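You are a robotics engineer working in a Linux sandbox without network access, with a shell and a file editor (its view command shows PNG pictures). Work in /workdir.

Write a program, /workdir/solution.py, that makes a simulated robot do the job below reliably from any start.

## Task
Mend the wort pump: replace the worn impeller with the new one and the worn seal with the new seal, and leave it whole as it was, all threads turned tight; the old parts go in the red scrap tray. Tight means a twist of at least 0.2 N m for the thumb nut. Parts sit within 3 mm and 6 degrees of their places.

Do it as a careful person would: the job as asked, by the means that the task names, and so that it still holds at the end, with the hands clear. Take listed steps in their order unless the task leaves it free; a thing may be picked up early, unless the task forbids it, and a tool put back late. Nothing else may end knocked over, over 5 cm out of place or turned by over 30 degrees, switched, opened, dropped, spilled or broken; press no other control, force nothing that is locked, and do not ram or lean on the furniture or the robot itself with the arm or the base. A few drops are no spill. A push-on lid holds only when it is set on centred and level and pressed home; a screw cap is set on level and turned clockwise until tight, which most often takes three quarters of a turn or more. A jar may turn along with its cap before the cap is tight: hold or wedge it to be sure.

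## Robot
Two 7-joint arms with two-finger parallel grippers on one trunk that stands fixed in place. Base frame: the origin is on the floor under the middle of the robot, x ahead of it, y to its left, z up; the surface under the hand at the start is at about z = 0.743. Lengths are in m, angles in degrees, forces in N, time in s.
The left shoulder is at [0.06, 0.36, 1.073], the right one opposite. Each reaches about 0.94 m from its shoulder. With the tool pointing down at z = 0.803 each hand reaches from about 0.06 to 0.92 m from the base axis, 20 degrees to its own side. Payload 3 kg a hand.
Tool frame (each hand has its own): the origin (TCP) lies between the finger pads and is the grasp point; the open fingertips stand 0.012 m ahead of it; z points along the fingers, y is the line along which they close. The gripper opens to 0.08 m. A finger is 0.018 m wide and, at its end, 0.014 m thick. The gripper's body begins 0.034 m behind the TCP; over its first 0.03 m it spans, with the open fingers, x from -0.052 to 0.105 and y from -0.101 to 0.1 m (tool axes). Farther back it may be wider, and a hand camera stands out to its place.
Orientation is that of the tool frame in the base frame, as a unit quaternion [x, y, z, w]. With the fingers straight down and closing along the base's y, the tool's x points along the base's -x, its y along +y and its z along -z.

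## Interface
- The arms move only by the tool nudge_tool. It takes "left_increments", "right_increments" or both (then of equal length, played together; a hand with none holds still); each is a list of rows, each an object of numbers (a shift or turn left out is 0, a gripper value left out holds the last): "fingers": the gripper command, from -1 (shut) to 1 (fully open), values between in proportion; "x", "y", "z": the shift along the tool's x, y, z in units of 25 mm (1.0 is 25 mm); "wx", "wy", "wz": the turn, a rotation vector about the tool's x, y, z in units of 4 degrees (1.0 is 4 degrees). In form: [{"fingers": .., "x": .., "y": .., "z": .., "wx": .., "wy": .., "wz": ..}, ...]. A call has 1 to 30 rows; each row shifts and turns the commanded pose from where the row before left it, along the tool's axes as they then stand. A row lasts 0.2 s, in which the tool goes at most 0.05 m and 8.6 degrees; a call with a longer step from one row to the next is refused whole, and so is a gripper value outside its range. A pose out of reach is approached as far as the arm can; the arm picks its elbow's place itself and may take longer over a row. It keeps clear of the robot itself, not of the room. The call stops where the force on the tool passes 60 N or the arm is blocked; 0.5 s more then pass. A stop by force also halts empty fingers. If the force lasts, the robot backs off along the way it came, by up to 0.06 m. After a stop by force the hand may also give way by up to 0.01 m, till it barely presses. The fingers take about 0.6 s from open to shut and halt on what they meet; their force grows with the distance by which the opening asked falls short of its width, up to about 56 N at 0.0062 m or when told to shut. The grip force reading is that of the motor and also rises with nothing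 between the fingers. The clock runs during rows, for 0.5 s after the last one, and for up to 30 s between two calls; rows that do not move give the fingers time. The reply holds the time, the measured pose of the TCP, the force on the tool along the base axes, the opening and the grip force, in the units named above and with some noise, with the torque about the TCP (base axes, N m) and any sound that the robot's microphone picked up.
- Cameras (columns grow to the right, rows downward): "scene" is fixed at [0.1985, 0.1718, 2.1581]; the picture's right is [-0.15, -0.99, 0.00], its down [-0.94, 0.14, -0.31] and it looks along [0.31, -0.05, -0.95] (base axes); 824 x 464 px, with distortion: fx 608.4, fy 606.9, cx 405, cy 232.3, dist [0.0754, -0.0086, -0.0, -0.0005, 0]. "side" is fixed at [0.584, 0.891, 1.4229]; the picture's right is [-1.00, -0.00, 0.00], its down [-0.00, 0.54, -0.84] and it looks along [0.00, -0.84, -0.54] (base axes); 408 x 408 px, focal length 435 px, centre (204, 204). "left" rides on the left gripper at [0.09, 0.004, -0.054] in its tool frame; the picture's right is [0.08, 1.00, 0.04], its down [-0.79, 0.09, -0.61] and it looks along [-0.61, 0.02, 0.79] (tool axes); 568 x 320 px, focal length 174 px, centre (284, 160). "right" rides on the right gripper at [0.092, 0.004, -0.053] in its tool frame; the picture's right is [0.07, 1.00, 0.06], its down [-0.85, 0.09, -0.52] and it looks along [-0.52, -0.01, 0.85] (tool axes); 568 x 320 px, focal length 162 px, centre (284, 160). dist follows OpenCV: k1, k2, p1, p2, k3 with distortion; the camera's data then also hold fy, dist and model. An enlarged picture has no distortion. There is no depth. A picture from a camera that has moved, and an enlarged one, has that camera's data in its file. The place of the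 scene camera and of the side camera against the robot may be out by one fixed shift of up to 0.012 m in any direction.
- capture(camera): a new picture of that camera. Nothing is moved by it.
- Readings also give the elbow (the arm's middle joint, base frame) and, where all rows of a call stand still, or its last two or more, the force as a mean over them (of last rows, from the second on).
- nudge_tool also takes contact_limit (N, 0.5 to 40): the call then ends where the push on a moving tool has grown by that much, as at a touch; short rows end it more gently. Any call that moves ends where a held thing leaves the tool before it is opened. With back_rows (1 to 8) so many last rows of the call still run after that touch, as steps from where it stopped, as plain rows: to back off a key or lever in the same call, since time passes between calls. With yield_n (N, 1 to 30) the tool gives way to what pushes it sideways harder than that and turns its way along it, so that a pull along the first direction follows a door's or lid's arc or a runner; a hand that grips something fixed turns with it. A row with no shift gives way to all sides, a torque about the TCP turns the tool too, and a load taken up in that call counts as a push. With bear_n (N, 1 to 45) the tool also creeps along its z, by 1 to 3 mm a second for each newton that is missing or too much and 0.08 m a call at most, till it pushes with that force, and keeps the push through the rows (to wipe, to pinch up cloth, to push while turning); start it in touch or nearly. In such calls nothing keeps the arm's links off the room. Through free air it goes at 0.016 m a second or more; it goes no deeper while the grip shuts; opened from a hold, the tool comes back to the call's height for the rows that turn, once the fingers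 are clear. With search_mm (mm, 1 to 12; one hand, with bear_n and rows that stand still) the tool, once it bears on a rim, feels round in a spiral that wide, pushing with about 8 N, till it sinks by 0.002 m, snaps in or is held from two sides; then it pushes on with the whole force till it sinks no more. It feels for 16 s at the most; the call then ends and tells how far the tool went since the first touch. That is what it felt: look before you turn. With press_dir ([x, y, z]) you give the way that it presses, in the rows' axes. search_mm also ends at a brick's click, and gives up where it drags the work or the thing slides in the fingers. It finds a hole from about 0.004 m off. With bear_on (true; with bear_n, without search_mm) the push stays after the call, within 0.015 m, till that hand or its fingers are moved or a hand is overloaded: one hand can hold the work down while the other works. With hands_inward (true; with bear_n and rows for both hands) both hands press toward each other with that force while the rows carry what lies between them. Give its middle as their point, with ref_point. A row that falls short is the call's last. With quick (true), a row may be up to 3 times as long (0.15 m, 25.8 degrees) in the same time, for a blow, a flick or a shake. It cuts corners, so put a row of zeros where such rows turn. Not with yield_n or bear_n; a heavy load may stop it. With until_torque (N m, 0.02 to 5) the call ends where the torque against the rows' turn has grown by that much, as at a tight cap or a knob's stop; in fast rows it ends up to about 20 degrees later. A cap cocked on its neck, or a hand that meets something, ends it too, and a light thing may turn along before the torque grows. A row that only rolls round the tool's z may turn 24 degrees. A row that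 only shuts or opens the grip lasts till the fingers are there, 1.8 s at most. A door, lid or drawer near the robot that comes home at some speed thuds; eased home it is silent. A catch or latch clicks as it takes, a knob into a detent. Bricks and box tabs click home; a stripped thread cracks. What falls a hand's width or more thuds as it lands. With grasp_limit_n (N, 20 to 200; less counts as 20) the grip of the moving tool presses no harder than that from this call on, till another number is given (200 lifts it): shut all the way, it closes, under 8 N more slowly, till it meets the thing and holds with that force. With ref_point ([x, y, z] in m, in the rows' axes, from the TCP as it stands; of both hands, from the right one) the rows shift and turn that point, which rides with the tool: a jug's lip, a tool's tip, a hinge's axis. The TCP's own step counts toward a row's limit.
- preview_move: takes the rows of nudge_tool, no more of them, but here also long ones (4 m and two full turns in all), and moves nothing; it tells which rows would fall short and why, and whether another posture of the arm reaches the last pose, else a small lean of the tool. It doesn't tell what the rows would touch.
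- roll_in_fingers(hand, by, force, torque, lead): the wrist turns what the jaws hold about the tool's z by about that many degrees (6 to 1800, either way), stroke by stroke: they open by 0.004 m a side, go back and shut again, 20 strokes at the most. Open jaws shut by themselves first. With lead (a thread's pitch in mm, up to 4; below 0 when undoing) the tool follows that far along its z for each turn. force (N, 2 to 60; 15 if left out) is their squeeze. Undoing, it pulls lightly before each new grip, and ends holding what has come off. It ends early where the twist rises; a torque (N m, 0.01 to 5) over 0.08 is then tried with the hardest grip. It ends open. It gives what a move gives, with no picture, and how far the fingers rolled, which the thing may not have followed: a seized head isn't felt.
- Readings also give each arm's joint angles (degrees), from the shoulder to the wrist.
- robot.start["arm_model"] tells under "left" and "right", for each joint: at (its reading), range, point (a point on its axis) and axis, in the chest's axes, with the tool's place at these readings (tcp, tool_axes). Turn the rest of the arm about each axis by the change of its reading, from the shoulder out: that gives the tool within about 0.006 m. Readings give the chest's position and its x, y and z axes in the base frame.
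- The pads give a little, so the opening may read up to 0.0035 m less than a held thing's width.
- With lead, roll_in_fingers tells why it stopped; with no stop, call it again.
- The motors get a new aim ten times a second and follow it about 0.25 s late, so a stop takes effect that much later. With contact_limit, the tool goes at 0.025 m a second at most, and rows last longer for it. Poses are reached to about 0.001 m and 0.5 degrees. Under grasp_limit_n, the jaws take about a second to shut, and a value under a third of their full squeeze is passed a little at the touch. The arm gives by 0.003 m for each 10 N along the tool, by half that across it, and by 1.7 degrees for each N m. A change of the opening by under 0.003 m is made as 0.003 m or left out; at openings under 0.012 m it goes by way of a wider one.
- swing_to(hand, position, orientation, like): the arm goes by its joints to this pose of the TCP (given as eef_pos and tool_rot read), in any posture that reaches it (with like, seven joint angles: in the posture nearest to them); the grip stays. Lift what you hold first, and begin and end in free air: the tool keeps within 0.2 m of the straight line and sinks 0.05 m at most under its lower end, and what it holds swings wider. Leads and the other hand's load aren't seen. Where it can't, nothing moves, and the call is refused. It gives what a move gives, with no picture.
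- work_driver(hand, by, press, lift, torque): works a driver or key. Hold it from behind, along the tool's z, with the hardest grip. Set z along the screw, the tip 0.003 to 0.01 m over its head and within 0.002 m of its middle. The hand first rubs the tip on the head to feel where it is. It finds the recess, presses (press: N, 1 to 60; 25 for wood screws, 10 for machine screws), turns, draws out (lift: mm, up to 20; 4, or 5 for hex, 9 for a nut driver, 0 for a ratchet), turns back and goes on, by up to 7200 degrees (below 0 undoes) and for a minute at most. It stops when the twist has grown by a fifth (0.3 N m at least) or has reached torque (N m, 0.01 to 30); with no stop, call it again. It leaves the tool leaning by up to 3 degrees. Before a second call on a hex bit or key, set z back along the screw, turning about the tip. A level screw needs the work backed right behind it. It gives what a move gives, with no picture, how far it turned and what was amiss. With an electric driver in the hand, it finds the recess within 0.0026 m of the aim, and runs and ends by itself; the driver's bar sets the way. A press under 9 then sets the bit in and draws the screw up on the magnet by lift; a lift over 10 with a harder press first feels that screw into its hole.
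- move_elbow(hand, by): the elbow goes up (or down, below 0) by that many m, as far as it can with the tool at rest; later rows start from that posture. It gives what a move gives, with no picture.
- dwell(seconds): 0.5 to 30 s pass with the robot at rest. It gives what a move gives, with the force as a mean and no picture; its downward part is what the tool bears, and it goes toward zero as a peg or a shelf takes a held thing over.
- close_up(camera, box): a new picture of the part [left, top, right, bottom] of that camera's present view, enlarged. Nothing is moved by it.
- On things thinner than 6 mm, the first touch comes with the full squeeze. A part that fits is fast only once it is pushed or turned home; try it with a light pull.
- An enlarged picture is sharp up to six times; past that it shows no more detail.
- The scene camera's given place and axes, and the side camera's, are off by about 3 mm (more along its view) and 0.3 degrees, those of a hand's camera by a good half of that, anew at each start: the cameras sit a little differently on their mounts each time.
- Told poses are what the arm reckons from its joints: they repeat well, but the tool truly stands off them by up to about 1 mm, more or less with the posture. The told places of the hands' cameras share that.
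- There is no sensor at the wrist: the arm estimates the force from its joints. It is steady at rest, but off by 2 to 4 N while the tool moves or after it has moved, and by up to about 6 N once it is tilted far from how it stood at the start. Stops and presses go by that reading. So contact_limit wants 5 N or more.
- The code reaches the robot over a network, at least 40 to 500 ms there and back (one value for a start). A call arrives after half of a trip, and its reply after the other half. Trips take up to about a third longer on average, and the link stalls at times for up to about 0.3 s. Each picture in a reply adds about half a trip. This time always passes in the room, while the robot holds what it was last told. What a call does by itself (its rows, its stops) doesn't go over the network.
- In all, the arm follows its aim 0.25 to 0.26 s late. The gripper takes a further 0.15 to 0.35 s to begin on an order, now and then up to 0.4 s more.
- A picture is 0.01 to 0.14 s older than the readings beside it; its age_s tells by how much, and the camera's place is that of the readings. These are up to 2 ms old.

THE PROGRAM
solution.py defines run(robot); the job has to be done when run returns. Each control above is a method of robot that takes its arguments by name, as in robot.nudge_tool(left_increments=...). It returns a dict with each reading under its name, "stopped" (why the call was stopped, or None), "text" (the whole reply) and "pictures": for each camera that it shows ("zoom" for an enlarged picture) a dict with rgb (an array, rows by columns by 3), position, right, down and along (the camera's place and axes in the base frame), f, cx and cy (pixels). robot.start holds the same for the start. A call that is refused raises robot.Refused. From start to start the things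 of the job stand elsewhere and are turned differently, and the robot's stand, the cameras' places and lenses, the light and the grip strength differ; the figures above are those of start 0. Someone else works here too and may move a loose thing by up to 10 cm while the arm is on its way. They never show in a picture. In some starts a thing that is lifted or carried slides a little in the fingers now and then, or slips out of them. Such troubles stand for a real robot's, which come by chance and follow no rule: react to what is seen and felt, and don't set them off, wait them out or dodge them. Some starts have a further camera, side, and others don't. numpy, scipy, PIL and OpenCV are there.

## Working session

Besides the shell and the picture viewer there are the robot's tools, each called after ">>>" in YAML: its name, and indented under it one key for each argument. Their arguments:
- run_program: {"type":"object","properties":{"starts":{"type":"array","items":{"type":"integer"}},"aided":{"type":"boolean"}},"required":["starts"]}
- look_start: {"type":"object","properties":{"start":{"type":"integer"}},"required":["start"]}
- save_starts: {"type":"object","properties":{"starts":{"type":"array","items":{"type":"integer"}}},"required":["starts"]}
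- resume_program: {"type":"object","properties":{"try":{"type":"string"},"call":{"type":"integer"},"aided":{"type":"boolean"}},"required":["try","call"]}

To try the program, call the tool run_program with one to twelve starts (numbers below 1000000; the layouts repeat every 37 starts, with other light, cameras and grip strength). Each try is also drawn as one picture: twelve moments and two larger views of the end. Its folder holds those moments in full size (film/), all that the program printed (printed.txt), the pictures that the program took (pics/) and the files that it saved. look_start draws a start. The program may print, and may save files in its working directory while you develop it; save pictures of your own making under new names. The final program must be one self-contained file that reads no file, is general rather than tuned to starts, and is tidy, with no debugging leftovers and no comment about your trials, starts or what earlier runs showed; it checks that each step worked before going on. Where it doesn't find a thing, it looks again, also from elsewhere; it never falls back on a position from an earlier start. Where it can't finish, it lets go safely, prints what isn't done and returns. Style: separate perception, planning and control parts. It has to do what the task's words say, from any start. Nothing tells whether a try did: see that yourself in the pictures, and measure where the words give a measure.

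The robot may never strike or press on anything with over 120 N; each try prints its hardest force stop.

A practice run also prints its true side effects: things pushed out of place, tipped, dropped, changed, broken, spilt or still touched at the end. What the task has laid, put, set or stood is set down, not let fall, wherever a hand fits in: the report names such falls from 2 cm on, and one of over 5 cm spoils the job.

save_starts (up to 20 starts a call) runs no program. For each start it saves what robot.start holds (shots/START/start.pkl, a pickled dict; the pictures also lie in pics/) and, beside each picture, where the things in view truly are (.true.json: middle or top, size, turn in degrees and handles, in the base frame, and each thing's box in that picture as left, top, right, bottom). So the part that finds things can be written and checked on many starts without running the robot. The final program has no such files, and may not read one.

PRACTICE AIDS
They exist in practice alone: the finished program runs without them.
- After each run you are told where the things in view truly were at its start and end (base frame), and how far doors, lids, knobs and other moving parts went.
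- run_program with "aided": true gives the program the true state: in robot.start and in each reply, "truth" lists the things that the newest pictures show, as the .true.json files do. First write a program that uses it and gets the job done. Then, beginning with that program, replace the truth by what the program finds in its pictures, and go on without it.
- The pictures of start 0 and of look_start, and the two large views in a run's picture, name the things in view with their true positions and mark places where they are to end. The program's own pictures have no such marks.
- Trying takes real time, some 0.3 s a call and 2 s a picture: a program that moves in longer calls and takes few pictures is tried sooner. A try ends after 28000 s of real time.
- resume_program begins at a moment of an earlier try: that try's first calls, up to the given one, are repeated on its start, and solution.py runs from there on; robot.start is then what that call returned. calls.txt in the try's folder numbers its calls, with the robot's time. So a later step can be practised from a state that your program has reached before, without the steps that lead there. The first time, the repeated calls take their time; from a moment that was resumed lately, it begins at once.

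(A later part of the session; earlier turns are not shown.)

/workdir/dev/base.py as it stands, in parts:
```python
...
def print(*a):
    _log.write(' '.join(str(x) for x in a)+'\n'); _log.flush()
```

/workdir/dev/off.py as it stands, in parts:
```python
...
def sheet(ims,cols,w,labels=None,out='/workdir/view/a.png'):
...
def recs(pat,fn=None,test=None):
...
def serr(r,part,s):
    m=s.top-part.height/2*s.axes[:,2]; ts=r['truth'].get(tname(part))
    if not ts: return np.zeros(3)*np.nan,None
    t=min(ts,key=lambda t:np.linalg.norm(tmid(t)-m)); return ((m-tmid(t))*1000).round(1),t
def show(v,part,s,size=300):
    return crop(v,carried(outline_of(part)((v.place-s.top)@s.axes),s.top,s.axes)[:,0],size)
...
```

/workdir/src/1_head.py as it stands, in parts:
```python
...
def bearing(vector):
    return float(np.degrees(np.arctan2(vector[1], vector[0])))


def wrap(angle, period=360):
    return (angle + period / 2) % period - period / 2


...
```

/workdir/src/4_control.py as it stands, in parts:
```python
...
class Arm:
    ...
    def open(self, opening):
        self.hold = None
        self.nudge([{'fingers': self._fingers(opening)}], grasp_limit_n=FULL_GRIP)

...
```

>>> run_program:
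  starts: [1,7,13,14,16,17,18,19,20,22,23,24]
  aided: true

```text
start 1: the program ran to its end; ended at 529 s after 323 calls; force stops 0; side effects: none; picture: runs/040_start1/film.png
truly, at the start (base frame, m): new impeller middle [0.561, 0.274, 0.758], turned -103.0 degrees; new seal middle [0.65, 0.441, 0.758], turned 137.0 degrees; pump cover middle [0.638, 0.159, 0.898], turned -92.0 degrees; thumb nut middle [0.681, 0.143, 0.894], turned -92.0 degrees; thumb nut middle [0.64, 0.212, 0.894], turned -92.0 degrees; thumb nut middle [0.594, 0.146, 0.894], turned -92.0 degrees; scrap tray top [0.618, -0.066, 0.742], turned -91.0 degrees; seal rest middle [0.649, 0.444, 0.747], turned -133.0 degrees
truly, at the end (base frame, m): new impeller middle [0.561, 0.274, 0.758], turned -103.0 degrees; new seal middle [0.65, 0.441, 0.758], turned 137.0 degrees; pump cover middle [0.364, -0.046, 0.769], turned -92.0 degrees; thumb nut middle [0.456, 0.244, 0.757], turned 28.0 degrees; thumb nut middle [0.456, 0.095, 0.757], turned -2.0 degrees; thumb nut middle [0.5, 0.365, 0.757], turned 30.0 degrees; worn impeller middle [0.638, 0.165, 0.9], turned -90.0 degrees; worn seal middle [0.638, 0.164, 0.865], turned -92.0 degrees; scrap tray top [0.618, -0.066, 0.742], turned -91.0 degrees
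Setback: the worn impeller was not found.
Setback: the worn impeller slipped out of the fingers.
Setback: no hand can get at the worn impeller.
Setback: no hand can get at the worn impeller.
Setback: no hand can get at the worn impeller.
Not done: scrap the worn impeller, scrap the worn seal, fit the new impeller, fit the new seal, put the cover on, put nut 1 on, put nut 2 on, put nut 3 on, tighten the nuts, draw the hands back

start 7: the program ran to its end; ended at 1059 s after 612 calls; force stops 0; side effects: none; picture: runs/040_start7/film.png
truly, at the start (base frame, m): new impeller middle [0.692, 0.468, 0.769], turned -141.0 degrees; new seal middle [0.807, 0.518, 0.765], turned -174.0 degrees; pump cover middle [0.672, 0.318, 0.924], turned -75.0 degrees; thumb nut middle [0.723, 0.314, 0.92], turned -75.0 degrees; thumb nut middle [0.657, 0.375, 0.921], turned 12.0 degrees; thumb nut middle [0.63, 0.29, 0.92], turned -75.0 degrees; worn impeller middle [0.671, 0.324, 0.886], turned -75.0 degrees; worn seal middle [0.671, 0.324, 0.887], turned -75.0 degrees; scrap tray top [0.661, 0.004, 0.75], turned -27.0 degrees
truly, at the end (base frame, m): new impeller middle [0.723, 0.176, 0.767], turned -172.0 degrees; new seal middle [0.671, 0.324, 0.887], turned 167.0 degrees; pump cover middle [0.672, 0.318, 0.924], turned -76.0 degrees; thumb nut middle [0.608, 0.54, 0.759], turned 7.0 degrees; thumb nut middle [0.657, 0.375, 0.921], turned 85.0 degrees; thumb nut middle [0.47, 0.274, 0.768], turned 29.0 degrees; worn impeller middle [0.647, -0.034, 0.773], turned -73.0 degrees; worn seal middle [0.69, 0.04, 0.753], turned 117.0 degrees; scrap tray top [0.668, 0.0, 0.75], turned -27.0 degrees
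Setback: the cover could not be gripped.
Setback: the cover could not be gripped.
Setback: the cover could not be gripped.
Setback: the cover could not be gripped.
Setback: the nut 2 slipped out of the fingers.
Setback: no hand can get at the nut 2.
Setback: no hand can get at the nut 2.
Setback: no hand can get at the nut 2.
Setback: no hand can get at the nut 2.
Not done: put nut 2 on, put nut 3 on, tighten the nuts, draw the hands back

start 13: the program ran to its end; ended at 439 s after 247 calls; force stops 0; side effects: none; picture: runs/040_start13/film.png
truly, at the start (base frame, m): new impeller middle [0.446, 0.072, 0.755], turned 152.0 degrees; new seal middle [0.813, 0.231, 0.751], turned 0.0 degrees; pump cover middle [0.624, 0.06, 0.912], turned -89.0 degrees; thumb nut middle [0.673, 0.044, 0.908], turned 48.0 degrees; thumb nut middle [0.623, 0.12, 0.908], turned -89.0 degrees; thumb nut middle [0.576, 0.042, 0.908], turned 140.0 degrees; worn seal middle [0.624, 0.066, 0.875], turned -89.0 degrees; scrap tray top [0.625, -0.291, 0.737], turned -95.0 degrees; seal rest middle [0.812, 0.23, 0.741], turned -89.0 degrees; red scrap tray middle [0.625, -0.291, 0.749], turned -95.0 degrees
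truly, at the end (base frame, m): new impeller middle [0.446, 0.072, 0.755], turned 152.0 degrees; new seal middle [0.813, 0.231, 0.751], turned 0.0 degrees; pump cover middle [0.47, 0.345, 0.767], turned -88.0 degrees; thumb nut middle [0.5, -0.1, 0.754], turned -147.0 degrees; thumb nut middle [0.455, 0.185, 0.754], turned 105.0 degrees; thumb nut middle [0.619, 0.275, 0.754], turned 50.0 degrees; worn impeller middle [0.624, 0.066, 0.874], turned -89.0 degrees; worn seal middle [0.624, 0.066, 0.875], turned -89.0 degrees; scrap tray top [0.625, -0.291, 0.737], turned -95.0 degrees
Setback: no hand can get at the worn impeller.
Setback: no hand can get at the worn impeller.
Setback: no hand can get at the worn impeller.
Setback: no hand can get at the worn impeller.
Setback: no hand can get at the worn impeller.
Not done: scrap the worn impeller, scrap the worn seal, fit the new impeller, fit the new seal, put the cover on, put nut 1 on, put nut 2 on, put nut 3 on, tighten the nuts, draw the hands back

start 14: the program ran to its end; ended at 4209 s after 3132 calls; force stops 3, the hardest at 73 N; side effects: none; picture: runs/040_start14/film.png
truly, at the start (base frame, m): new impeller middle [0.707, 0.132, 0.764], turned 2.0 degrees; new seal middle [0.818, 0.147, 0.76], turned 149.0 degrees; pump cover middle [0.697, -0.056, 0.916], turned -102.0 degrees; thumb nut middle [0.74, -0.081, 0.911], turned -102.0 degrees; thumb nut middle [0.709, 0.001, 0.911], turned -102.0 degrees; thumb nut middle [0.648, -0.062, 0.911], turned -102.0 degrees; worn seal middle [0.698, -0.05, 0.88], turned -102.0 degrees; scrap tray top [0.568, -0.418, 0.746], turned -67.0 degrees
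truly, at the end (base frame, m): new impeller middle [0.698, -0.05, 0.879], turned -43.0 degrees; new seal middle [0.698, -0.051, 0.88], turned 101.0 degrees; pump cover middle [0.696, -0.055, 0.916], turned -102.0 degrees; thumb nut middle [0.74, -0.081, 0.911], turned 177.0 degrees; thumb nut middle [0.709, 0.001, 0.911], turned -99.0 degrees; thumb nut middle [0.648, -0.062, 0.911], turned -171.0 degrees; worn impeller middle [0.532, -0.431, 0.768], turned -128.0 degrees; worn seal middle [0.612, -0.407, 0.749], turned -82.0 degrees; scrap tray top [0.568, -0.418, 0.746], turned -67.0 degrees
Setback: the worn impeller could not be gripped.
Setback: the worn impeller could not be gripped.
Setback: the worn impeller could not be gripped.
Setback: the worn seal does not come off.
Setback: the right hand was stopped on its way: stopped in row 3 (right hand): the force on the tool passed its limit at 73 N (the readings are from after the stop); the commanded pose is now the measured one.
Setback: the nuts keep coming loose.
Setback: the nuts keep coming loose.
The pump is mended.

start 16: the program ran to its end; ended at 2431 s after 1825 calls; force stops 5, the hardest at 80 N; side effects: pump nut was turned back after it was tightened; picture: runs/040_start16/film.png
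truly, at the start (base frame, m): new impeller middle [0.804, 0.21, 0.765], turned -10.0 degrees; new seal middle [0.627, 0.266, 0.763], turned 21.0 degrees; pump cover middle [0.645, 0.102, 0.911], turned -89.0 degrees; thumb nut middle [0.69, 0.087, 0.906], turned -89.0 degrees; thumb nut middle [0.644, 0.157, 0.907], turned 173.0 degrees; thumb nut middle [0.6, 0.085, 0.908], turned 141.0 degrees; worn seal middle [0.645, 0.107, 0.876], turned -89.0 degrees; scrap tray top [0.582, -0.235, 0.748], turned -85.0 degrees; red scrap tray middle [0.582, -0.235, 0.759], turned -85.0 degrees
truly, at the end (base frame, m): new impeller middle [0.426, 0.37, 0.763], turned -121.0 degrees; new seal middle [0.645, 0.107, 0.876], turned -29.0 degrees; pump cover middle [0.644, 0.101, 0.911], turned -89.0 degrees; thumb nut middle [0.69, 0.087, 0.906], turned 49.0 degrees; thumb nut middle [0.644, 0.157, 0.906], turned 147.0 degrees; thumb nut middle [0.6, 0.085, 0.906], turned 69.0 degrees; worn impeller middle [0.537, -0.239, 0.769], turned -134.0 degrees; worn seal middle [0.626, -0.232, 0.75], turned -105.0 degrees; scrap tray top [0.582, -0.235, 0.748], turned -85.0 degrees
Setback: the cover could not be gripped.
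Setback: the left hand was stopped on its way: stopped in row 5 (left hand): the force on the tool passed its limit at 80 N (the readings are from after the stop); the commanded pose is now the measured one.
Setback: the cover could not be gripped.
Setback: the nuts keep coming loose.
Setback: the nuts keep coming loose.
The pump is mended.

start 17: the program ran to its end; ended at 948 s after 493 calls; force stops 0; side effects: none; picture: runs/040_start17/film.png
truly, at the start (base frame, m): new impeller middle [0.792, 0.317, 0.756], turned -72.0 degrees; new seal middle [0.853, 0.185, 0.754], turned 152.0 degrees; pump cover middle [0.738, 0.033, 0.913], turned -104.0 degrees; thumb nut middle [0.78, 0.005, 0.908], turned -104.0 degrees; thumb nut middle [0.752, 0.09, 0.91], turned -128.0 degrees; thumb nut middle [0.687, 0.028, 0.909], turned -77.0 degrees; worn seal middle [0.739, 0.038, 0.876], turned -104.0 degrees; scrap tray top [0.655, -0.344, 0.738], turned -91.0 degrees
truly, at the end (base frame, m): new impeller middle [0.792, 0.317, 0.756], turned -72.0 degrees; new seal middle [0.853, 0.185, 0.754], turned 152.0 degrees; pump cover middle [0.619, 0.373, 0.769], turned -105.0 degrees; thumb nut middle [0.575, -0.086, 0.755], turned -100.0 degrees; thumb nut middle [0.636, 0.216, 0.755], turned 59.0 degrees; thumb nut middle [0.56, 0.14, 0.755], turned 43.0 degrees; worn impeller middle [0.739, 0.038, 0.875], turned -104.0 degrees; worn seal middle [0.739, 0.038, 0.876], turned -104.0 degrees; scrap tray top [0.655, -0.344, 0.738], turned -91.0 degrees
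Setback: the worn impeller was not found.
Setback: the worn impeller was not found.
Setback: the worn impeller was not found.
Setback: the worn impeller was not found.
Setback: the worn impeller was not found.
Not done: scrap the worn impeller, scrap the worn seal, fit the new impeller, fit the new seal, put the cover on, put nut 1 on, put nut 2 on, put nut 3 on, tighten the nuts, draw the hands back

start 18: the program ran to its end; ended at 465 s after 277 calls; force stops 0; side effects: none; picture: runs/040_start18/film.png
truly, at the start (base frame, m): new impeller middle [0.473, 0.46, 0.761], turned 36.0 degrees; new seal middle [0.675, 0.437, 0.76], turned 55.0 degrees; pump cover middle [0.638, 0.206, 0.9], turned -84.0 degrees; thumb nut middle [0.682, 0.196, 0.897], turned 8.0 degrees; thumb nut middle [0.632, 0.259, 0.896], turned 90.0 degrees; thumb nut middle [0.596, 0.187, 0.896], turned 54.0 degrees; scrap tray top [0.609, -0.077, 0.746], turned -82.0 degrees; red scrap tray middle [0.609, -0.077, 0.757], turned -82.0 degrees
truly, at the end (base frame, m): new impeller middle [0.473, 0.46, 0.761], turned 36.0 degrees; new seal middle [0.675, 0.437, 0.76], turned 55.0 degrees; pump cover middle [0.35, 0.014, 0.772], turned -84.0 degrees; thumb nut middle [0.455, 0.139, 0.76], turned -171.0 degrees; thumb nut middle [0.486, 0.336, 0.76], turned -149.0 degrees; thumb nut middle [0.441, 0.246, 0.76], turned 173.0 degrees; worn impeller middle [0.637, 0.212, 0.866], turned -84.0 degrees; worn seal middle [0.637, 0.212, 0.867], turned -84.0 degrees; scrap tray top [0.609, -0.077, 0.746], turned -82.0 degrees
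Setback: no hand can get at the worn impeller.
Setback: no hand can get at the worn impeller.
Setback: no hand can get at the worn impeller.
Setback: no hand can get at the worn impeller.
Setback: no hand can get at the worn impeller.
Not done: scrap the worn impeller, scrap the worn seal, fit the new impeller, fit the new seal, put the cover on, put nut 1 on, put nut 2 on, put nut 3 on, tighten the nuts, draw the hands back

start 19: the program ran to its end; ended at 675 s after 419 calls; force stops 0; side effects: none; picture: runs/040_start19/film.png
truly, at the start (base frame, m): new impeller middle [0.794, 0.213, 0.77], turned -162.0 degrees; new seal middle [0.744, 0.339, 0.769], turned 159.0 degrees; pump cover middle [0.711, 0.116, 0.91], turned -80.0 degrees; thumb nut middle [0.756, 0.109, 0.907], turned -20.0 degrees; thumb nut middle [0.701, 0.168, 0.906], turned 93.0 degrees; thumb nut middle [0.67, 0.094, 0.907], turned -73.0 degrees; scrap tray top [0.671, -0.216, 0.754], turned -87.0 degrees; red scrap tray middle [0.671, -0.216, 0.765], turned -87.0 degrees
truly, at the end (base frame, m): new impeller middle [0.794, 0.213, 0.77], turned -162.0 degrees; new seal middle [0.744, 0.339, 0.769], turned 159.0 degrees; pump cover middle [0.607, 0.48, 0.781], turned -80.0 degrees; thumb nut middle [0.591, -0.04, 0.769], turned -141.0 degrees; thumb nut middle [0.544, 0.23, 0.769], turned -71.0 degrees; thumb nut middle [0.591, 0.321, 0.769], turned -163.0 degrees; worn impeller middle [0.71, 0.121, 0.876], turned -80.0 degrees; worn seal middle [0.71, 0.121, 0.877], turned -80.0 degrees; scrap tray top [0.671, -0.216, 0.754], turned -87.0 degrees; seal rest middle [0.742, 0.338, 0.758], turned -87.0 degrees; leaflet middle [1.034, 0.062, 0.875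], turned -72.0 degrees; red scrap tray middle [0.671, -0.216, 0.765], turned -87.0 degrees
Setback: the worn impeller could not be gripped.
Setback: the worn impeller could not be gripped.
Setback: the worn impeller could not be gripped.
Setback: the worn impeller could not be gripped.
Setback: the worn impeller could not be gripped.
Not done: scrap the worn impeller, scrap the worn seal, fit the new impeller, fit the new seal, put the cover on, put nut 1 on, put nut 2 on, put nut 3 on, tighten the nuts, draw the hands back

start 20: the program ran to its end; ended at 438 s after 254 calls; force stops 0; side effects: none; picture: runs/040_start20/film.png
truly, at the start (base frame, m): new impeller middle [0.471, 0.184, 0.76], turned 102.0 degrees; new seal middle [0.725, 0.382, 0.758], turned 27.0 degrees; pump cover middle [0.659, 0.159, 0.901], turned -90.0 degrees; thumb nut middle [0.703, 0.144, 0.898], turned -70.0 degrees; thumb nut middle [0.659, 0.213, 0.897], turned -90.0 degrees; thumb nut middle [0.615, 0.144, 0.897], turned -90.0 degrees; scrap tray top [0.711, -0.147, 0.744], turned -130.0 degrees; red scrap tray middle [0.711, -0.147, 0.755], turned -130.0 degrees
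truly, at the end (base frame, m): new impeller middle [0.471, 0.184, 0.76], turned 102.0 degrees; new seal middle [0.725, 0.382, 0.758], turned 27.0 degrees; pump cover middle [0.395, -0.06, 0.771], turned -90.0 degrees; thumb nut middle [0.559, 0.335, 0.759], turned -160.0 degrees; thumb nut middle [0.545, 0.004, 0.759], turned 74.0 degrees; thumb nut middle [0.485, 0.08, 0.759], turned 90.0 degrees; worn impeller middle [0.659, 0.164, 0.867], turned -90.0 degrees; worn seal middle [0.659, 0.164, 0.868], turned -90.0 degrees; scrap tray top [0.711, -0.147, 0.744], turned -130.0 degrees
Setback: no hand can get at the worn impeller.
Setback: no hand can get at the worn impeller.
Setback: no hand can get at the worn impeller.
Setback: no hand can get at the worn impeller.
Setback: no hand can get at the worn impeller.
Not done: scrap the worn impeller, scrap the worn seal, fit the new impeller, fit the new seal, put the cover on, put nut 1 on, put nut 2 on, put nut 3 on, tighten the nuts, draw the hands back

start 22: the program ran to its end; ended at 764 s after 467 calls; force stops 0; side effects: none; picture: runs/040_start22/film.png
truly, at the start (base frame, m): new impeller middle [0.619, 0.296, 0.757], turned 115.0 degrees; new seal middle [0.714, 0.215, 0.756], turned 1.0 degrees; pump cover middle [0.674, 0.087, 0.899], turned -87.0 degrees; thumb nut middle [0.718, 0.074, 0.896], turned 94.0 degrees; thumb nut middle [0.671, 0.141, 0.896], turned -173.0 degrees; thumb nut middle [0.631, 0.07, 0.894], turned -87.0 degrees; scrap tray top [0.59, -0.181, 0.741], turned -56.0 degrees
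truly, at the end (base frame, m): new impeller middle [0.619, 0.296, 0.757], turned 115.0 degrees; new seal middle [0.714, 0.215, 0.756], turned 1.0 degrees; pump cover middle [0.741, 0.405, 0.768], turned -87.0 degrees; thumb nut middle [0.484, 0.036, 0.756], turned -87.0 degrees; thumb nut middle [0.501, 0.185, 0.756], turned 80.0 degrees; thumb nut middle [0.469, -0.07, 0.756], turned -72.0 degrees; worn impeller middle [0.674, 0.092, 0.864], turned -87.0 degrees; worn seal middle [0.674, 0.092, 0.865], turned -87.0 degrees; scrap tray top [0.59, -0.181, 0.741], turned -56.0 degrees; seal rest middle [0.718, 0.213, 0.745], turned -108.0 degrees; leaflet middle [0.958, 0.064, 0.863], turned -105.0 degrees; red scrap tray middle [0.59, -0.181, 0.751], turned -56.0 degrees
Setback: the worn impeller was not found.
Setback: the worn impeller was not found.
Setback: the worn impeller could not be gripped.
Setback: the worn impeller could not be gripped.
Setback: the worn impeller could not be gripped.
Not done: scrap the worn impeller, scrap the worn seal, fit the new impeller, fit the new seal, put the cover on, put nut 1 on, put nut 2 on, put nut 3 on, tighten the nuts, draw the hands back

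start 23: the program ran to its end; ended at 1096 s after 554 calls; force stops 1, the hardest at 60 N; side effects: pump cover is still touched; picture: runs/040_start23/film.png
truly, at the start (base frame, m): new impeller middle [0.706, 0.177, 0.77], turned 100.0 degrees; new seal middle [0.694, 0.303, 0.767], turned -31.0 degrees; pump cover middle [0.72, 0.054, 0.908], turned -92.0 degrees; thumb nut middle [0.762, 0.038, 0.904], turned -92.0 degrees; thumb nut middle [0.722, 0.107, 0.905], turned -60.0 degrees; thumb nut middle [0.677, 0.041, 0.905], turned 74.0 degrees; scrap tray top [0.699, -0.213, 0.753], turned -82.0 degrees; red scrap tray middle [0.699, -0.213, 0.764], turned -82.0 degrees; seal rest middle [0.694, 0.304, 0.757], turned -115.0 degrees
truly, at the end (base frame, m): new impeller middle [0.72, 0.059, 0.874], turned 148.0 degrees; new seal middle [0.72, 0.051, 0.887], turned -50.0 degrees; pump cover middle [0.719, 0.053, 0.927], turned -92.0 degrees; thumb nut middle [0.575, -0.069, 0.769], turned 88.0 degrees; thumb nut middle [0.531, 0.02, 0.769], turned -164.0 degrees; thumb nut middle [0.56, 0.169, 0.769], turned 58.0 degrees; worn impeller middle [0.71, -0.219, 0.773], turned -141.0 degrees; worn seal middle [0.655, -0.22, 0.756], turned -93.0 degrees; scrap tray top [0.699, -0.213, 0.753], turned -82.0 degrees; seal rest middle [0.694, 0.304, 0.757], turned -115.0 degrees; leaflet middle [1.013, -0.042, 0.89], turned -103.0 degrees; red scrap tray middle [0.699, -0.213, 0.764], turned -82.0 degrees
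Setback: the cover does not find its way in.
Setback: the cover does not find its way in.
Setback: the cover does not find its way in.
Setback: the cover does not find its way in.
Setback: the cover does not find its way in.
Not done: put the cover on, put nut 1 on, put nut 2 on, put nut 3 on, tighten the nuts, draw the hands back

start 24: the program ran to its end; ended at 859 s after 496 calls; force stops 0; side effects: none; picture: runs/040_start24/film.png
truly, at the start (base frame, m): new impeller middle [0.662, 0.222, 0.77], turned 10.0 degrees; new seal middle [0.849, 0.28, 0.769], turned 179.0 degrees; pump cover middle [0.76, 0.063, 0.909], turned -77.0 degrees; thumb nut middle [0.805, 0.058, 0.905], turned -77.0 degrees; thumb nut middle [0.748, 0.115, 0.905], turned -77.0 degrees; thumb nut middle [0.721, 0.039, 0.907], turned 130.0 degrees; scrap tray top [0.719, -0.18, 0.754], turned -60.0 degrees; red scrap tray middle [0.719, -0.18, 0.765], turned -60.0 degrees
truly, at the end (base frame, m): new impeller middle [0.662, 0.222, 0.77], turned 10.0 degrees; new seal middle [0.849, 0.28, 0.769], turned 179.0 degrees; pump cover middle [0.515, 0.285, 0.78], turned -77.0 degrees; thumb nut middle [0.574, 0.141, 0.769], turned -75.0 degrees; thumb nut middle [0.574, 0.005, 0.769], turned 29.0 degrees; thumb nut middle [0.71, 0.32, 0.769], turned 39.0 degrees; worn impeller middle [0.759, 0.068, 0.875], turned -77.0 degrees; worn seal middle [0.759, 0.068, 0.876], turned -77.0 degrees; scrap tray top [0.719, -0.18, 0.754], turned -60.0 degrees; seal rest middle [0.845, 0.283, 0.758], turned -116.0 degrees; red scrap tray middle [0.719, -0.18, 0.765], turned -60.0 degrees; leaflet middle [1.081, 0.121, 0.874], turned -86.0 degrees
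Setback: the worn impeller could not be gripped.
Setback: the worn impeller could not be gripped.
Setback: the worn impeller could not be gripped.
Setback: the worn impeller could not be gripped.
Setback: the worn impeller could not be gripped.
Not done: scrap the worn impeller, scrap the worn seal, fit the new impeller, fit the new seal, put the cover on, put nut 1 on, put nut 2 on, put nut 3 on, tighten the nuts, draw the hands back
```

```bash
cd /workdir && for s in 1 14 17 19 22 24; do echo "-- $s"; sed -n '/scrap the worn imp/,$p' runs/040_start$s/log.txt | grep -v ===== | head -5 | sed 's/  */ /g; s/\[ /[/g; s/ \]/]/g; s/worn impeller//' | cut -c1-140; done
```

```text
-- 1
 269 463 sight True l y-92 l0 w55.4  [0.638 0.165 0.864] tilt 0/0 ERR [0.2 0.5 -0.1] dy 0.6 mv [0.1 -0. 0.] sup 0.53
 274 472 grasp False l y-92 l0 w56.5  [0.638 0.165 0.864] tilt 0/0 ERR [0. 0.6 -0.1] dy 0.6 
 276 475 sight False l y-38 l0 w56.5  [0.638 0.165 0.864] tilt 0/0 ERR [0. 0.6 -0.1] dy 0.6 mv [0. 0. 0.] sup 0.50
 299 481 TROUBLE the  was not found
 303 500 sight True l y-38 l0 w56.5  [0.638 0.164 0.864] tilt 0/0 ERR [0.2 0.2 -0.1] dy -4.5 mv [0.1 -0.4 0.] sup 0.53
-- 14
 275 521 sight True r y78 l0 w58.5  [0.698 -0.049 0.877] tilt 0/0 ERR [0.1 1. -1.5] dy -1.0 mv [0.1 0.8 0.] sup 0.53
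 280 531 grasp False r y78 l0 w59.2  [0.698 -0.05 0.877] tilt 0/0 ERR [-0.1 0.2 -1.5] dy -1.0 
 282 533 sight True r y70 l0 w59.2  [0.698 -0.049 0.877] tilt 0/0 ERR [0.2 1.1 -1.5] dy -1.2 mv [0.3 0.9 0.] sup 0.58
 287 542 grasp False r y70 l0 w59.2  [0.698 -0.05 0.877] tilt 0/0 ERR [-0.1 0.2 -1.5] dy -1.0 
 289 544 sight True r y70 l0 w59.2  [0.698 -0.049 0.877] tilt 0/0 ERR [0.1 0.9 -1.5] dy -1.3 mv [0.2 0.8 0.] sup 0.57
-- 17
 332 720 sight False l y-44 l0 w60.1  [0.739 0.038 0.874] tilt 0/0 ERR [0. 0.3 -1.1] dy 6.9 mv [0. 0. 0.] sup 0.46
 361 728 TROUBLE the  was not found
 365 766 sight False l y-44 l0 w60.1  [0.739 0.038 0.874] tilt 0/0 ERR [0. 0.3 -1.1] dy 6.9 mv [0. 0. 0.] sup 0.49
 394 774 TROUBLE the  was not found
 398 813 sight False l y-44 l0 w60.1  [0.739 0.038 0.874] tilt 0/0 ERR [0. 0.3 -1.1] dy 6.9 mv [0. 0. 0.] sup 0.47
-- 19
 234 405 sight True l y-80 l0 w55.6  [0.709 0.122 0.875] tilt 0/0 ERR [-1.2 1.1 -1.3] dy 1.0 mv [-0.6 0.6 0.] sup 0.54
 239 414 grasp False l y-80 l0 w55.6  [0.709 0.121 0.875] tilt 0/0 ERR [-0.6 0.4 -1.3] dy 1.0 
 241 415 sight True l y-86 l0 w55.6  [0.709 0.122 0.875] tilt 0/0 ERR [-1. 1.3 -1.3] dy 0.9 mv [-0.3 0.9 0.] sup 0.54
 246 424 grasp False l y-86 l0 w55.6  [0.709 0.121 0.875] tilt 0/0 ERR [-0.6 0.4 -1.3] dy 1.0 
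 248 425 sight True l y-86 l0 w55.6  [0.709 0.122 0.875] tilt 0/0 ERR [-0.9 1.3 -1.3] dy 0.9 mv [-0.3 0.9 0.] sup 0.55
-- 22
 255 464 sight True l y-87 l0 w55.8  [0.674 0.092 0.864] tilt 0/0 ERR [-0.3 0.4 0.1] dy 0.5 mv [-0.2 0. 0.] sup 0.53
 260 473 grasp False l y-87 l0 w55.8  [0.674 0.092 0.864] tilt 0/0 ERR [-0. 0.4 0.1] dy 0.5 
 262 475 sight True l y-94 l0 w55.8  [0.674 0.092 0.864] tilt 0/0 ERR [-0.1 0.5 0.1] dy 0.9 mv [-0.1 0.1 0.] sup 0.51
 267 484 grasp False l y-94 l0 w55.8  [0.674 0.092 0.864] tilt 0/0 ERR [-0. 0.4 0.1] dy 0.9 
 269 485 sight True l y-93 l0 w55.8  [0.674 0.093 0.864] tilt 0/0 ERR [-0.2 0.5 0.1] dy 0.7 mv [-0.2 0.1 0.] sup 0.52
-- 24
 311 582 sight True l y-77 l0 w55.4  [0.759 0.068 0.876] tilt 0/0 ERR [0.5 0.2 1.1] dy 1.0 mv [-0.2 -0.1 0.] sup 0.52
 316 591 grasp False l y-77 l0 w56.5  [0.76 0.068 0.876] tilt 0/0 ERR [0.6 0.2 1.1] dy 1.0 
 318 592 sight True l y-83 l0 w56.5  [0.759 0.068 0.876] tilt 0/0 ERR [0.2 -0. 1.1] dy 0.9 mv [-0.4 -0.3 0.] sup 0.53
 323 601 grasp False l y-83 l0 w56.5  [0.76 0.068 0.876] tilt 0/0 ERR [0.6 0.2 1.1] dy 1.0 
 325 602 sight True l y-83 l0 w56.5  [0.759 0.068 0.876] tilt 0/0 ERR [0.3 -0.1 1.1] dy 1.0 mv [-0.3 -0.3 0.] sup 0.54
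```

```bash
cd /workdir && cat > dev/f1.py <<'E'
exec(open('/workdir/dev/off.py').read())
ims=[];lab=[];done=set()
def test(r):
    if r['name']!='worn impeller' or r['run'] in done: return False
    done.add(r['run']); return True
for r in recs('040*',['find_upright'],test):
    v,part=r['args'][:2]; s=r['out'][0]; e,t=serr(r,part,s)
    print(r['id'],round(part.scale,3),round(s.support,2),e,round(wrap(bearing(s.axes[:,0])-t['yaw']-23,60),1), 'yaw-outlet',wrap(t['yaw']-(part.yaw-30)))
    ims.append(show(v,part,s,250)); lab.append(r['id'])
sheet(ims[:8],4,250,lab)
E
python3 dev/f1.py
```

```text
040s1/269 0.928 0.53 [ 0.2  0.5 -0.1] 0.6 yaw-outlet 0.27518705068311533
040s13/240 1.048 0.48 [-0.2  1.2  0.9] 2.2 yaw-outlet -0.2131369264445766
040s14/275 1.0 0.53 [ 0.1  1.  -1.5] -1.0 yaw-outlet -0.3535252817855792
040s16/265 0.966 0.51 [ 0.1  0.6 -0. ] 1.7 yaw-outlet -0.5520063808311875
040s17/332 1.031 0.46 [ 0.2  0.6 -1.1] -5.0 yaw-outlet 0.11396720830975937
040s18/266 0.917 0.53 [ 0.5  1.  -0.2] 1.0 yaw-outlet 0.18222282755516517
040s19/234 0.927 0.54 [-1.2  1.1 -1.3] 1.0 yaw-outlet -0.2661320992680771
040s20/243 0.931 0.54 [-0.4 -0.  -0.6] 0.5 yaw-outlet -0.22214052914711147
040s22/255 0.934 0.53 [-0.3  0.4  0.1] 0.5 yaw-outlet 0.04639458427928389
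040s23/227 0.918 0.53 [-0.1  0.3  0.1] 1.2 yaw-outlet -0.3547825274373224
040s24/311 0.927 0.52 [0.5 0.2 1.1] 1.0 yaw-outlet -0.052665228333154346
040s7/262 1.027 0.51 [-0.9  1.2 -1.1] 1.1 yaw-outlet -0.2508845473059296
```

View /workdir/view/a.png

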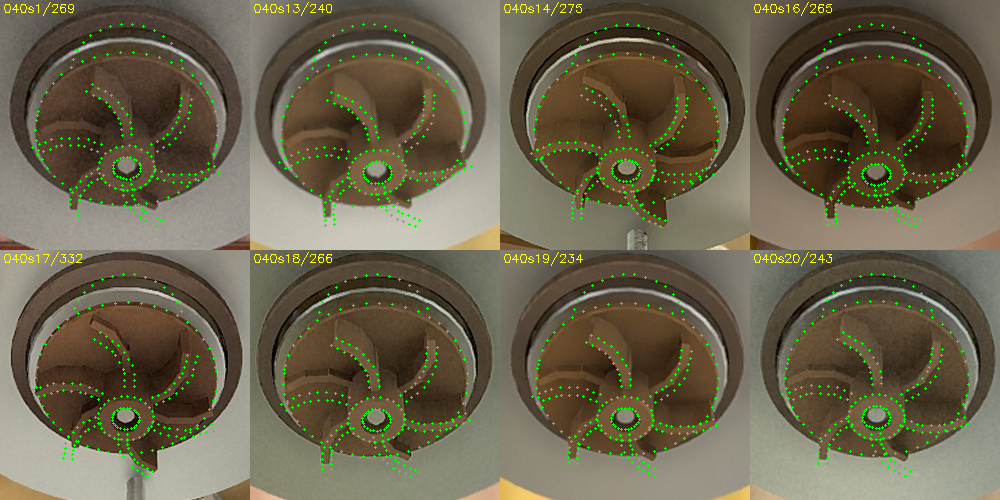

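```bash
cd /workdir && for p in "1 271" "14 277" "19 236" "22 257" "24 313"; do set -- $p; awk -v a=$2 '$1>=a && $1<=a+1' runs/040_start$1/raw.txt | sed 's/ q=.*\] / /' | cut -c1-130; done; for s in 7 16; do sed -n '/take the cover/,$p' runs/040_start$s/log.txt | grep -E "grasp|=====|TROU|TEXT|SLID|MOVED" | sed 's/  */ /g; s/\[ /[/g; s/ \]/]/g' | cut -c1-120 | awk '{k=$3 $4 $8; if (k!=p) print; p=k}' | head -32; done
```

```text
271 l n=9 dz=35.0 wz=0 f= [7] p=[0.6387, 0.1648, 0.8821] F=[-0.2, 0.0, -0.3] T=0.15 w=0.0554 
272 l n=1 dz=0.0 wz=0 f=-1.0 [200] p=[0.6382, 0.1644, 0.8819] F=[2.3, -0.5, 1.5] T=-0.08 w=0.0464 
277 r n=9 dz=35.0 wz=0 f= [7] p=[0.6976, -0.0503, 0.8968] F=[2.0, 0.4, 2.0] T=0.17 w=0.0585 
278 r n=1 dz=0.0 wz=0 f=-1.0 [200] p=[0.6978, -0.0503, 0.8967] F=[4.3, 0.8, 3.0] T=0.44 w=0.0503 
236 l n=9 dz=35.0 wz=0 f= [7] p=[0.7092, 0.1214, 0.893] F=[-1.8, -0.1, 0.9] T=0.05 w=0.0556 
237 l n=1 dz=0.0 wz=0 f=-1.0 [200] p=[0.7093, 0.1214, 0.893] F=[-4.2, 0.8, 0.8] T=0.28 w=0.0465 
257 l n=9 dz=35.0 wz=0 f= [7] p=[0.6735, 0.0929, 0.8832] F=[0.8, 0.4, -1.0] T=0.16 w=0.0558 
258 l n=1 dz=0.0 wz=0 f=-1.0 [200] p=[0.6737, 0.0933, 0.8831] F=[4.3, -0.2, 0.3] T=-0.08 w=0.0468 
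313 l n=9 dz=35.0 wz=0 f= [7] p=[0.7598, 0.0677, 0.8945] F=[0.1, 0.2, 0.5] T=0.14 w=0.0554 
314 l n=1 dz=0.0 wz=0 f=-1.0 [200] p=[0.7593, 0.0678, 0.8943] F=[2.5, 0.0, 1.6] T=-0.23 w=0.0464 
 238 443 ===== take the cover off
 246 458 grasp True l y-75 l0 w23.7 cover [0.67 0.325 0.923] tilt 0/0 ERR [0.1 0.9 -0.9] dy 0.3 
 258 478 ===== scrap the worn impeller
 267 494 grasp True l y-81 l0 w45.9 worn impeller [0.67 0.325 0.885] tilt 0/0 ERR [-0.8 1. -1.1] dy 1.1 
 281 518 ===== scrap the worn seal
 293 540 !MOVED worn seal [0.671 0.324 0.887] -> [0.682 0.309 0.893] -75.0 -77.0 20
 298 549 grasp True l y-12 l0 w4.8 worn seal [0.679 0.311 0.895] tilt 15/15 ERR [-1.7 3.1 0.5] 
 301 556 !SLID worn seal [0.4 -29. 11.8] [-0.4 -28.2 12.1] tilt 15 8
 305 565 !SLID worn seal [-0.4 -28.2 12.1] [0.7 -27.8 11.4] tilt 8 14
 309 572 !SLID worn seal [0.7 -27.8 11.4] [0.8 -27. 10.9] tilt 14 6
 314 581 !SLID worn seal [0.8 -27. 10.9] [0.6 -26.5 8.8] tilt 6 2
 318 585 ===== fit the new impeller
 326 601 grasp True l y-88 l0 w45.9 new impeller [0.691 0.47 0.768] tilt 0/0 ERR [-1.2 1.6 -0.9] dy -0.1 
 328 607 !SLID new impeller [-2.2 1.2 19.7] [-1.3 -1.7 19.8] tilt 0 0
 338 626 ===== fit the new seal
 346 639 grasp True l y-30 l0 w4.4 new seal [0.805 0.521 0.764] tilt 0/0 ERR [-1.2 1.5 -1.3] 
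 377 696 ===== put the cover on
 385 710 grasp False l y-75 l0 w40.0 cover [0.47 0.11 0.78] tilt 0/0 ERR [-3.3 2.8 -1.] dy -0.3 
 403 734 grasp False l y-74 l0 w40.3 cover [0.475 0.108 0.78] tilt 0/0 ERR [-0.8 1.8 -1.] dy 0.9 
 409 742 grasp False l y-74 l0 w40.0 cover [0.475 0.108 0.78] tilt 0/0 ERR [-0.3 1.7 -1.] dy 0.9 
 409 742 TROUBLE the cover could not be gripped
 412 746 ===== put the cover on
 418 754 grasp False l y-74 l0 w41.1 cover [0.475 0.108 0.78] tilt 0/0 ERR [-0.3 1.6 -1.] dy 0.9 
 442 784 TROUBLE the cover could not be gripped
 445 788 ===== put the cover on
 451 796 grasp False l y-74 l0 w41.1 cover [0.479 0.105 0.78] tilt 0/0 ERR [-0.9 2.2 -1.] dy -0.0 
 475 827 TROUBLE the cover could not be gripped
 478 831 ===== put the cover on
 484 839 grasp False l y-74 l0 w41.1 cover [0.483 0.103 0.78] tilt 0/0 ERR [-1.1 2.2 -1.] dy -0.0 
 508 870 TROUBLE the cover could not be gripped
 511 873 ===== put the cover on
 514 877 !MOVED new impeller [0.494 0.092 0.856] -> [0.525 0.054 0.788] -56.0 128.0 131
 241 425 ===== take the cover off
 249 440 grasp True l y-88 l0 w22.1 cover [0.645 0.107 0.911] tilt 0/0 ERR [0.3 -0.8 -0.1] dy 0.6 
 261 459 ===== scrap the worn impeller
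 270 477 grasp False l y-88 l0 w57.4 worn impeller [0.645 0.107 0.875] tilt 0/0 ERR [0.2 0.5 -0.] dy 1.7 
 284 495 grasp True l y-94 l0 w43.4 worn impeller [0.645 0.108 0.875] tilt 0/0 ERR [-0.2 0.5 -0.] dy 1.7 
 298 518 ===== scrap the worn seal
 315 550 grasp True l y-30 l0 w4.5 worn seal [0.654 0.098 0.885] tilt 16/17 ERR [-0.3 2.3 1.7] 
 318 556 !SLID worn seal [0.9 -26.7 12.7] [0.6 -26.6 12.4] tilt 17 2
 322 566 !SLID worn seal [0.6 -26.6 12.4] [0.6 -27. 11.5] tilt 2 16
 326 573 !SLID worn seal [0.6 -27. 11.5] [0.5 -26.2 10.6] tilt 16 1
 335 585 ===== fit the new impeller
 343 598 grasp True l y-77 l0 w43.1 new impeller [0.804 0.211 0.765] tilt 0/0 ERR [0.4 1. 0.2] dy -0.0 
 356 624 ===== fit the new seal
 364 637 grasp True l y-60 l0 w4.2 new seal [0.626 0.265 0.764] tilt 1/1 ERR [-0.4 1. 1.4] 
 395 692 ===== put the cover on
 400 702 TEXT stopped in row 3 (left hand): the force on the tool passed its limit at 60 N (the readings are from after 
 403 705 grasp False l y-88 l0 w44.0 cover [0.44 0.335 0.776] tilt 0/0 ERR [0. 0.2 0.4] dy -0.4 
 427 729 TROUBLE the cover could not be gripped
 430 733 ===== put the cover on
 431 734 TEXT stopped in row 5 (left hand): the force on the tool passed its limit at 80 N (the readings are from after 
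 431 734 TROUBLE the left hand was stopped on its way: stopped in row 5 (left hand): the force on the tool passed its li
 434 738 ===== put the cover on
 437 742 TEXT stopped in row 3 (left hand): the force on the tool passed its limit at 76 N (the readings are from after 
 440 744 grasp False l y-88 l0 w39.8 cover [0.44 0.335 0.776] tilt 0/0 ERR [0. 0.2 0.4] dy -0.4 
 443 747 TEXT stopped in row 3 (left hand): the force on the tool passed its limit at 68 N (the readings are from after 
 446 750 grasp False l y-88 l0 w39.8 cover [0.44 0.335 0.776] tilt 0/0 ERR [0. 0.2 0.4] dy -0.4 
 449 754 TEXT stopped in row 3 (left hand): the force on the tool passed its limit at 60 N (the readings are from after 
 452 756 grasp False l y-88 l0 w39.8 cover [0.44 0.335 0.776] tilt 0/0 ERR [0. 0.2 0.4] dy -0.4 
 455 760 !MOVED new impeller [0.445 0.336 0.83] -> [0.426 0.37 0.763] -20.0 -120.0 77
 455 760 !MOVED pump cover [0.4398 0.3353 0.776] -> [0.3772 0.3283 0.776] -88.0 -92.0 0
 459 767 grasp False l y-88 l0 w40.0 cover [0.44 0.335 0.776] tilt 0/0 ERR [62.6 7.2 0.4] dy 3.6 
 465 774 TROUBLE the cover could not be gripped
```

```bash
cd /workdir && awk '$1>=318 && $1<=346' runs/040_start7/log.txt | sed 's/  */ /g; s/\[ /[/g; s/ \]/]/g' | cut -c1-140; awk '$1>=326 && $1<=341' runs/040_start7/raw.txt | cut -c1-150;  awk '$1>=350 && $1<=385' runs/040_start7/raw.txt | sed 's/ q=\[[^]]*\]//; s/ T=[^ ]*//' | cut -c1-125;  awk '$1>=350 && $1<=385' runs/040_start7/log.txt | sed 's/  */ /g; s/\[ /[/g; s/ \]/]/g' | cut -c1-140
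```

```text
 318 585 sight True l y-180 l12 w19.6 worn seal [0.681 0.046 0.749] tilt 4/0 ERR [-1.4 1.6 -3.8] mv [-1.3 0.4 -3.3] sup 0.58
 318 585 ===== fit the new impeller
 322 595 sight True l y-88 l0 w59.6 new impeller [0.691 0.47 0.768] tilt 0/0 ERR [-0.7 1.7 -0.9] dy -0.1 mv [-0.9 1.1 0.] sup 0.90
 326 601 gauge l y-88 l0 w45.9 new impeller [0.691 0.47 0.768] tilt 0/0 ERR [-1.2 1.6 -0.9] dy -0.1 mv [0. 0. 0.] sup 0.76
 326 601 grasp True l y-88 l0 w45.9 new impeller [0.691 0.47 0.768] tilt 0/0 ERR [-1.2 1.6 -0.9] dy -0.1 
 328 607 !SLID new impeller [-2.2 1.2 19.7] [-1.3 -1.7 19.8] tilt 0 0
 330 609 gauge l y-21 l0 w45.9 new impeller [0.671 0.325 0.955] tilt 0/0 ERR [-0. 1.1 -0.5] dy -0.3 mv [0. 0. 0.] sup 0.63
 333 620 enter l y-21 l0 w45.9 new impeller [0.67 0.326 0.886] tilt 0/0 ERR [-0.5 1.6 -0.2] dy 0.2 
 338 626 ===== fit the new seal
 342 633 sight True l y-30 l0 w19.6 new seal [0.805 0.52 0.764] tilt 0/0 ERR [-1.9 2. -0.5] mv [-0.8 1.1 0.] sup 1.00
 346 639 gauge l y-30 l0 w4.4 new seal [0.805 0.521 0.764] tilt 0/0 ERR [-1.2 1.5 -1.3] mv [-0.3 0.6 -0.8] sup 0.94
 346 639 grasp True l y-30 l0 w4.4 new seal [0.805 0.521 0.764] tilt 0/0 ERR [-1.2 1.5 -1.3] 
327 l n=9 dz=-355.0 wz=0 f= [] p=[0.6913, 0.4704, 1.1434] F=[0.6, 0.7, -2.6] T=0.12 w=0.0459 q=[-11  15   2 -98] 
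329 l n=7 dz=168.3 wz=0 f= [] p=[0.6705, 0.3252, 0.9751] F=[0.7, -0.9, -0.5] T=0.15 w=0.0459 q=[  1  17   2 -18] 
331 l n=3 dz=7.2 wz=-0 f= [] p=[0.6701, 0.3254, 0.9687] F=[-0.6, 0.5, 0.6] T=0.1 w=0.0459 q=[  1  17   2 -17] 
332 l n=30 dz=52.8 wz=0 f= [7] p=[0.6698, 0.3254, 0.9161] F=[-1.1, -0.2, 4.2] T=0.04 w=0.0459 q=[  1  22   2 -17] 
333 l n=8 dz=14.1 wz=0 f= [7] p=[0.67, 0.3256, 0.9064] F=[0.8, 0.5, 0.7] T=0.08 w=0.0459 q=[  1  23   2 -17]  the force on the tool changed by as much
334 l n=2 dz=3.0 wz=0 f= [] p=[0.67, 0.3256, 0.9064] F=[-1.3, 0.6, 6.2] T=0.09 w=0.0459 q=[  1  23   2 -17] 
335 l n=2 dz=3.0 wz=0 f= [] p=[0.67, 0.3256, 0.9063] F=[-3.1, 1.0, 12.0] T=0.07 w=0.0459 q=[  1  23   2 -17] 
336 l n=1 dz=-5.9 wz=0 f= [] p=[0.67, 0.3256, 0.9063] F=[0.8, 0.8, 0.9] T=0.09 w=0.0459 q=[  1  23   2 -17] 
337 l n=1 dz=0.0 wz=0 f=0.504 [200] p=[0.67, 0.3256, 0.9063] F=[0.5, 0.4, 0.3] T=0.09 w=0.0596 q=[  1  23   2 -17] 
338 l n=4 dz=-60.0 wz=0 f= [] p=[0.6696, 0.3257, 0.966] F=[-0.4, 0.1, -2.0] T=0.13 w=0.0596 q=[  1  17   2 -17] 
339 l n=4 dz=-146.9 wz=0 f=-0.49 [] p=[0.6694, 0.3255, 1.1133] F=[-0.5, -0.7, -2.7] T=-0.07 w=0.0196 q=[  1   9   2 -17] 
341 l n=11 dz=278.6 wz=0 f= [] p=[0.8212, 0.5427, 0.8356] F=[0.6, -0.2, 0.0] T=0.04 w=0.0196 q=[-13  61  -1 -44] 
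351 l n=2 dz=12.6 wz=0 f= [] p=[0.692, 0.343, 0.9331] F=[0.9, 0.3, 0.4] w=0.0041 
352 l n=4 dz=13.3 wz=0 f= [7] p=[0.6922, 0.3431, 0.9199] F=[-1.4, 0.7, 1.1] w=0.0041 
353 l n=1 dz=0.0 wz=0 f= [] p=[0.6922, 0.3431, 0.9199] F=[-1.2, 0.7, 1.0] w=0.0041 
354 l n=1 dz=0.0 wz=0 f=-0.7 [200] p=[0.6922, 0.3431, 0.9199] F=[-1.3, 0.7, 0.4] w=0.0122 
355 l n=4 dz=-60.0 wz=0 f= [] p=[0.6918, 0.3433, 0.9795] F=[0.0, 1.0, -1.4] w=0.0122 
357 l n=7 dz=53.8 wz=25 f=0.365 [] p=[0.6704, 0.3254, 0.9256] F=[-1.0, 0.1, 0.7] w=0.0544 
358 l n=14 dz=24.9 wz=-0 f= [7] p=[0.6706, 0.3252, 0.9124] F=[-0.4, 0.3, 1.5] w=0.0544 : the force on the tool changed by as 
359 l n=3 dz=6.0 wz=-0 f= [] p=[0.6705, 0.3248, 0.911] F=[-2.2, 0.2, 7.9] w=0.0544 
360 l n=2 dz=3.0 wz=0 f= [] p=[0.6705, 0.3247, 0.9106] F=[-3.8, 0.6, 13.9] w=0.0548 
361 l n=2 dz=-17.5 wz=0 f= [] p=[0.6699, 0.3253, 0.9212] F=[-0.5, 0.1, -1.9] w=0.0544 
362 l n=1 dz=0.0 wz=0 f=0.840 [200] p=[0.67, 0.3253, 0.9211] F=[-0.6, 0.2, -1.8] w=0.0733 
363 l n=6 dz=23.0 wz=0 f= [7] p=[0.6705, 0.3252, 0.8983] F=[1.1, -0.6, -0.1] w=0.0733 
364 l n=1 dz=0.0 wz=0 f=-1.0 [20] p=[0.6708, 0.3253, 0.8985] F=[0.2, -0.7, 0.0] w=0.0611 
365 l n=1 dz=0.0 wz=0 f=0.690 [200] p=[0.6708, 0.3253, 0.8985] F=[0.1, -0.6, 0.0] w=0.0681 
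366 l n=11 dz=-28.0 wz=58 f=0.365 [] p=[0.6705, 0.3251, 0.9269] F=[0.9, 0.5, 0.2] w=0.0548 
367 l n=15 dz=26.0 wz=-0 f= [7] p=[0.6706, 0.3254, 0.9019] F=[-1.0, -0.3, 3.6] w=0.0548 
368 l n=2 dz=3.0 wz=0 f= [] p=[0.6705, 0.3254, 0.9011] F=[-1.4, 0.2, 6.3] w=0.0548 
369 l n=2 dz=3.0 wz=0 f= [] p=[0.6705, 0.3254, 0.9011] F=[-4.1, 0.7, 12.6] w=0.0548 
370 l n=18 dz=-31.0 wz=-116 f=0.365 [] p=[0.6702, 0.3253, 0.9264] F=[0.3, -0.1, 0.0] w=0.0548 
371 l n=15 dz=25.5 wz=0 f= [7] p=[0.6705, 0.325, 0.9014] F=[-1.7, 0.7, 2.2] w=0.0548 
372 l n=2 dz=3.0 wz=0 f= [] p=[0.6705, 0.325, 0.9012] F=[-4.3, 1.3, 9.2] w=0.0548 
373 l n=2 dz=3.0 wz=0 f= [] p=[0.6705, 0.325, 0.9012] F=[-6.2, 1.7, 13.3] w=0.0548 
374 l n=11 dz=-31.0 wz=58 f=0.365 [] p=[0.6704, 0.3245, 0.926] F=[-0.7, 0.9, 0.8] w=0.0548 
375 l n=14 dz=25.1 wz=-0 f= [7] p=[0.6707, 0.3252, 0.9013] F=[1.0, 0.5, 0.4] w=0.0548 
376 l n=2 dz=3.0 wz=0 f= [] p=[0.6707, 0.3252, 0.9012] F=[-1.3, 0.9, 7.3] w=0.0551 
377 l n=2 dz=3.0 wz=0 f= [] p=[0.6707, 0.3252, 0.9012] F=[-3.6, 1.2, 13.1] w=0.0551 
378 l n=6 dz=-218.0 wz=0 f=0.040 [] p=[0.6703, 0.3254, 1.1118] F=[0.9, 1.8, -1.1] w=0.0455 
380 l n=10 dz=254.5 wz=-0 f= [] p=[0.4717, 0.1078, 0.8676] F=[0.3, 1.5, 20.2] w=0.0451 
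382 l n=4 dz=34.0 wz=0 f= [] p=[0.4696, 0.1104, 0.835] F=[1.0, 0.2, 2.3] w=0.0403 
383 l n=9 dz=35.0 wz=0 f= [7] p=[0.4677, 0.1115, 0.8249] F=[0.1, 1.7, -0.2] w=0.04  the held thing left the tool; the command
384 l n=1 dz=0.0 wz=0 f=0.040 [200] p=[0.4677, 0.1114, 0.825] F=[-0.1, 1.6, -1.1] w=0.04 
385 l n=5 dz=-42.7 wz=0 f= [] p=[0.4719, 0.1079, 0.8671] F=[-1.1, 0.0, -1.1] w=0.04 
 350 646 gauge l y-50 l0 w4.1 new seal [0.671 0.324 0.934] tilt 1/0 ERR [-0.3 0.7 -1.] mv [0.2 -0.8 -1.2] sup 0.94
 356 653 sight True l y-50 l0 w12.2 new seal [0.672 0.326 0.893] tilt 11/11 ERR [-0.5 1.6 -0.3] mv [1.6 0.9 2.5] sup 0.74
 377 696 ===== put the cover on
 381 703 sight True l y-75 l0 w45.1 cover [0.471 0.11 0.78] tilt 0/0 ERR [-0. 1.4 -1.] dy -0.1 mv [1.3 -0.4 0.] sup 0.82
 385 710 grasp False l y-75 l0 w40.0 cover [0.47 0.11 0.78] tilt 0/0 ERR [-3.3 2.8 -1.] dy -0.3 
```

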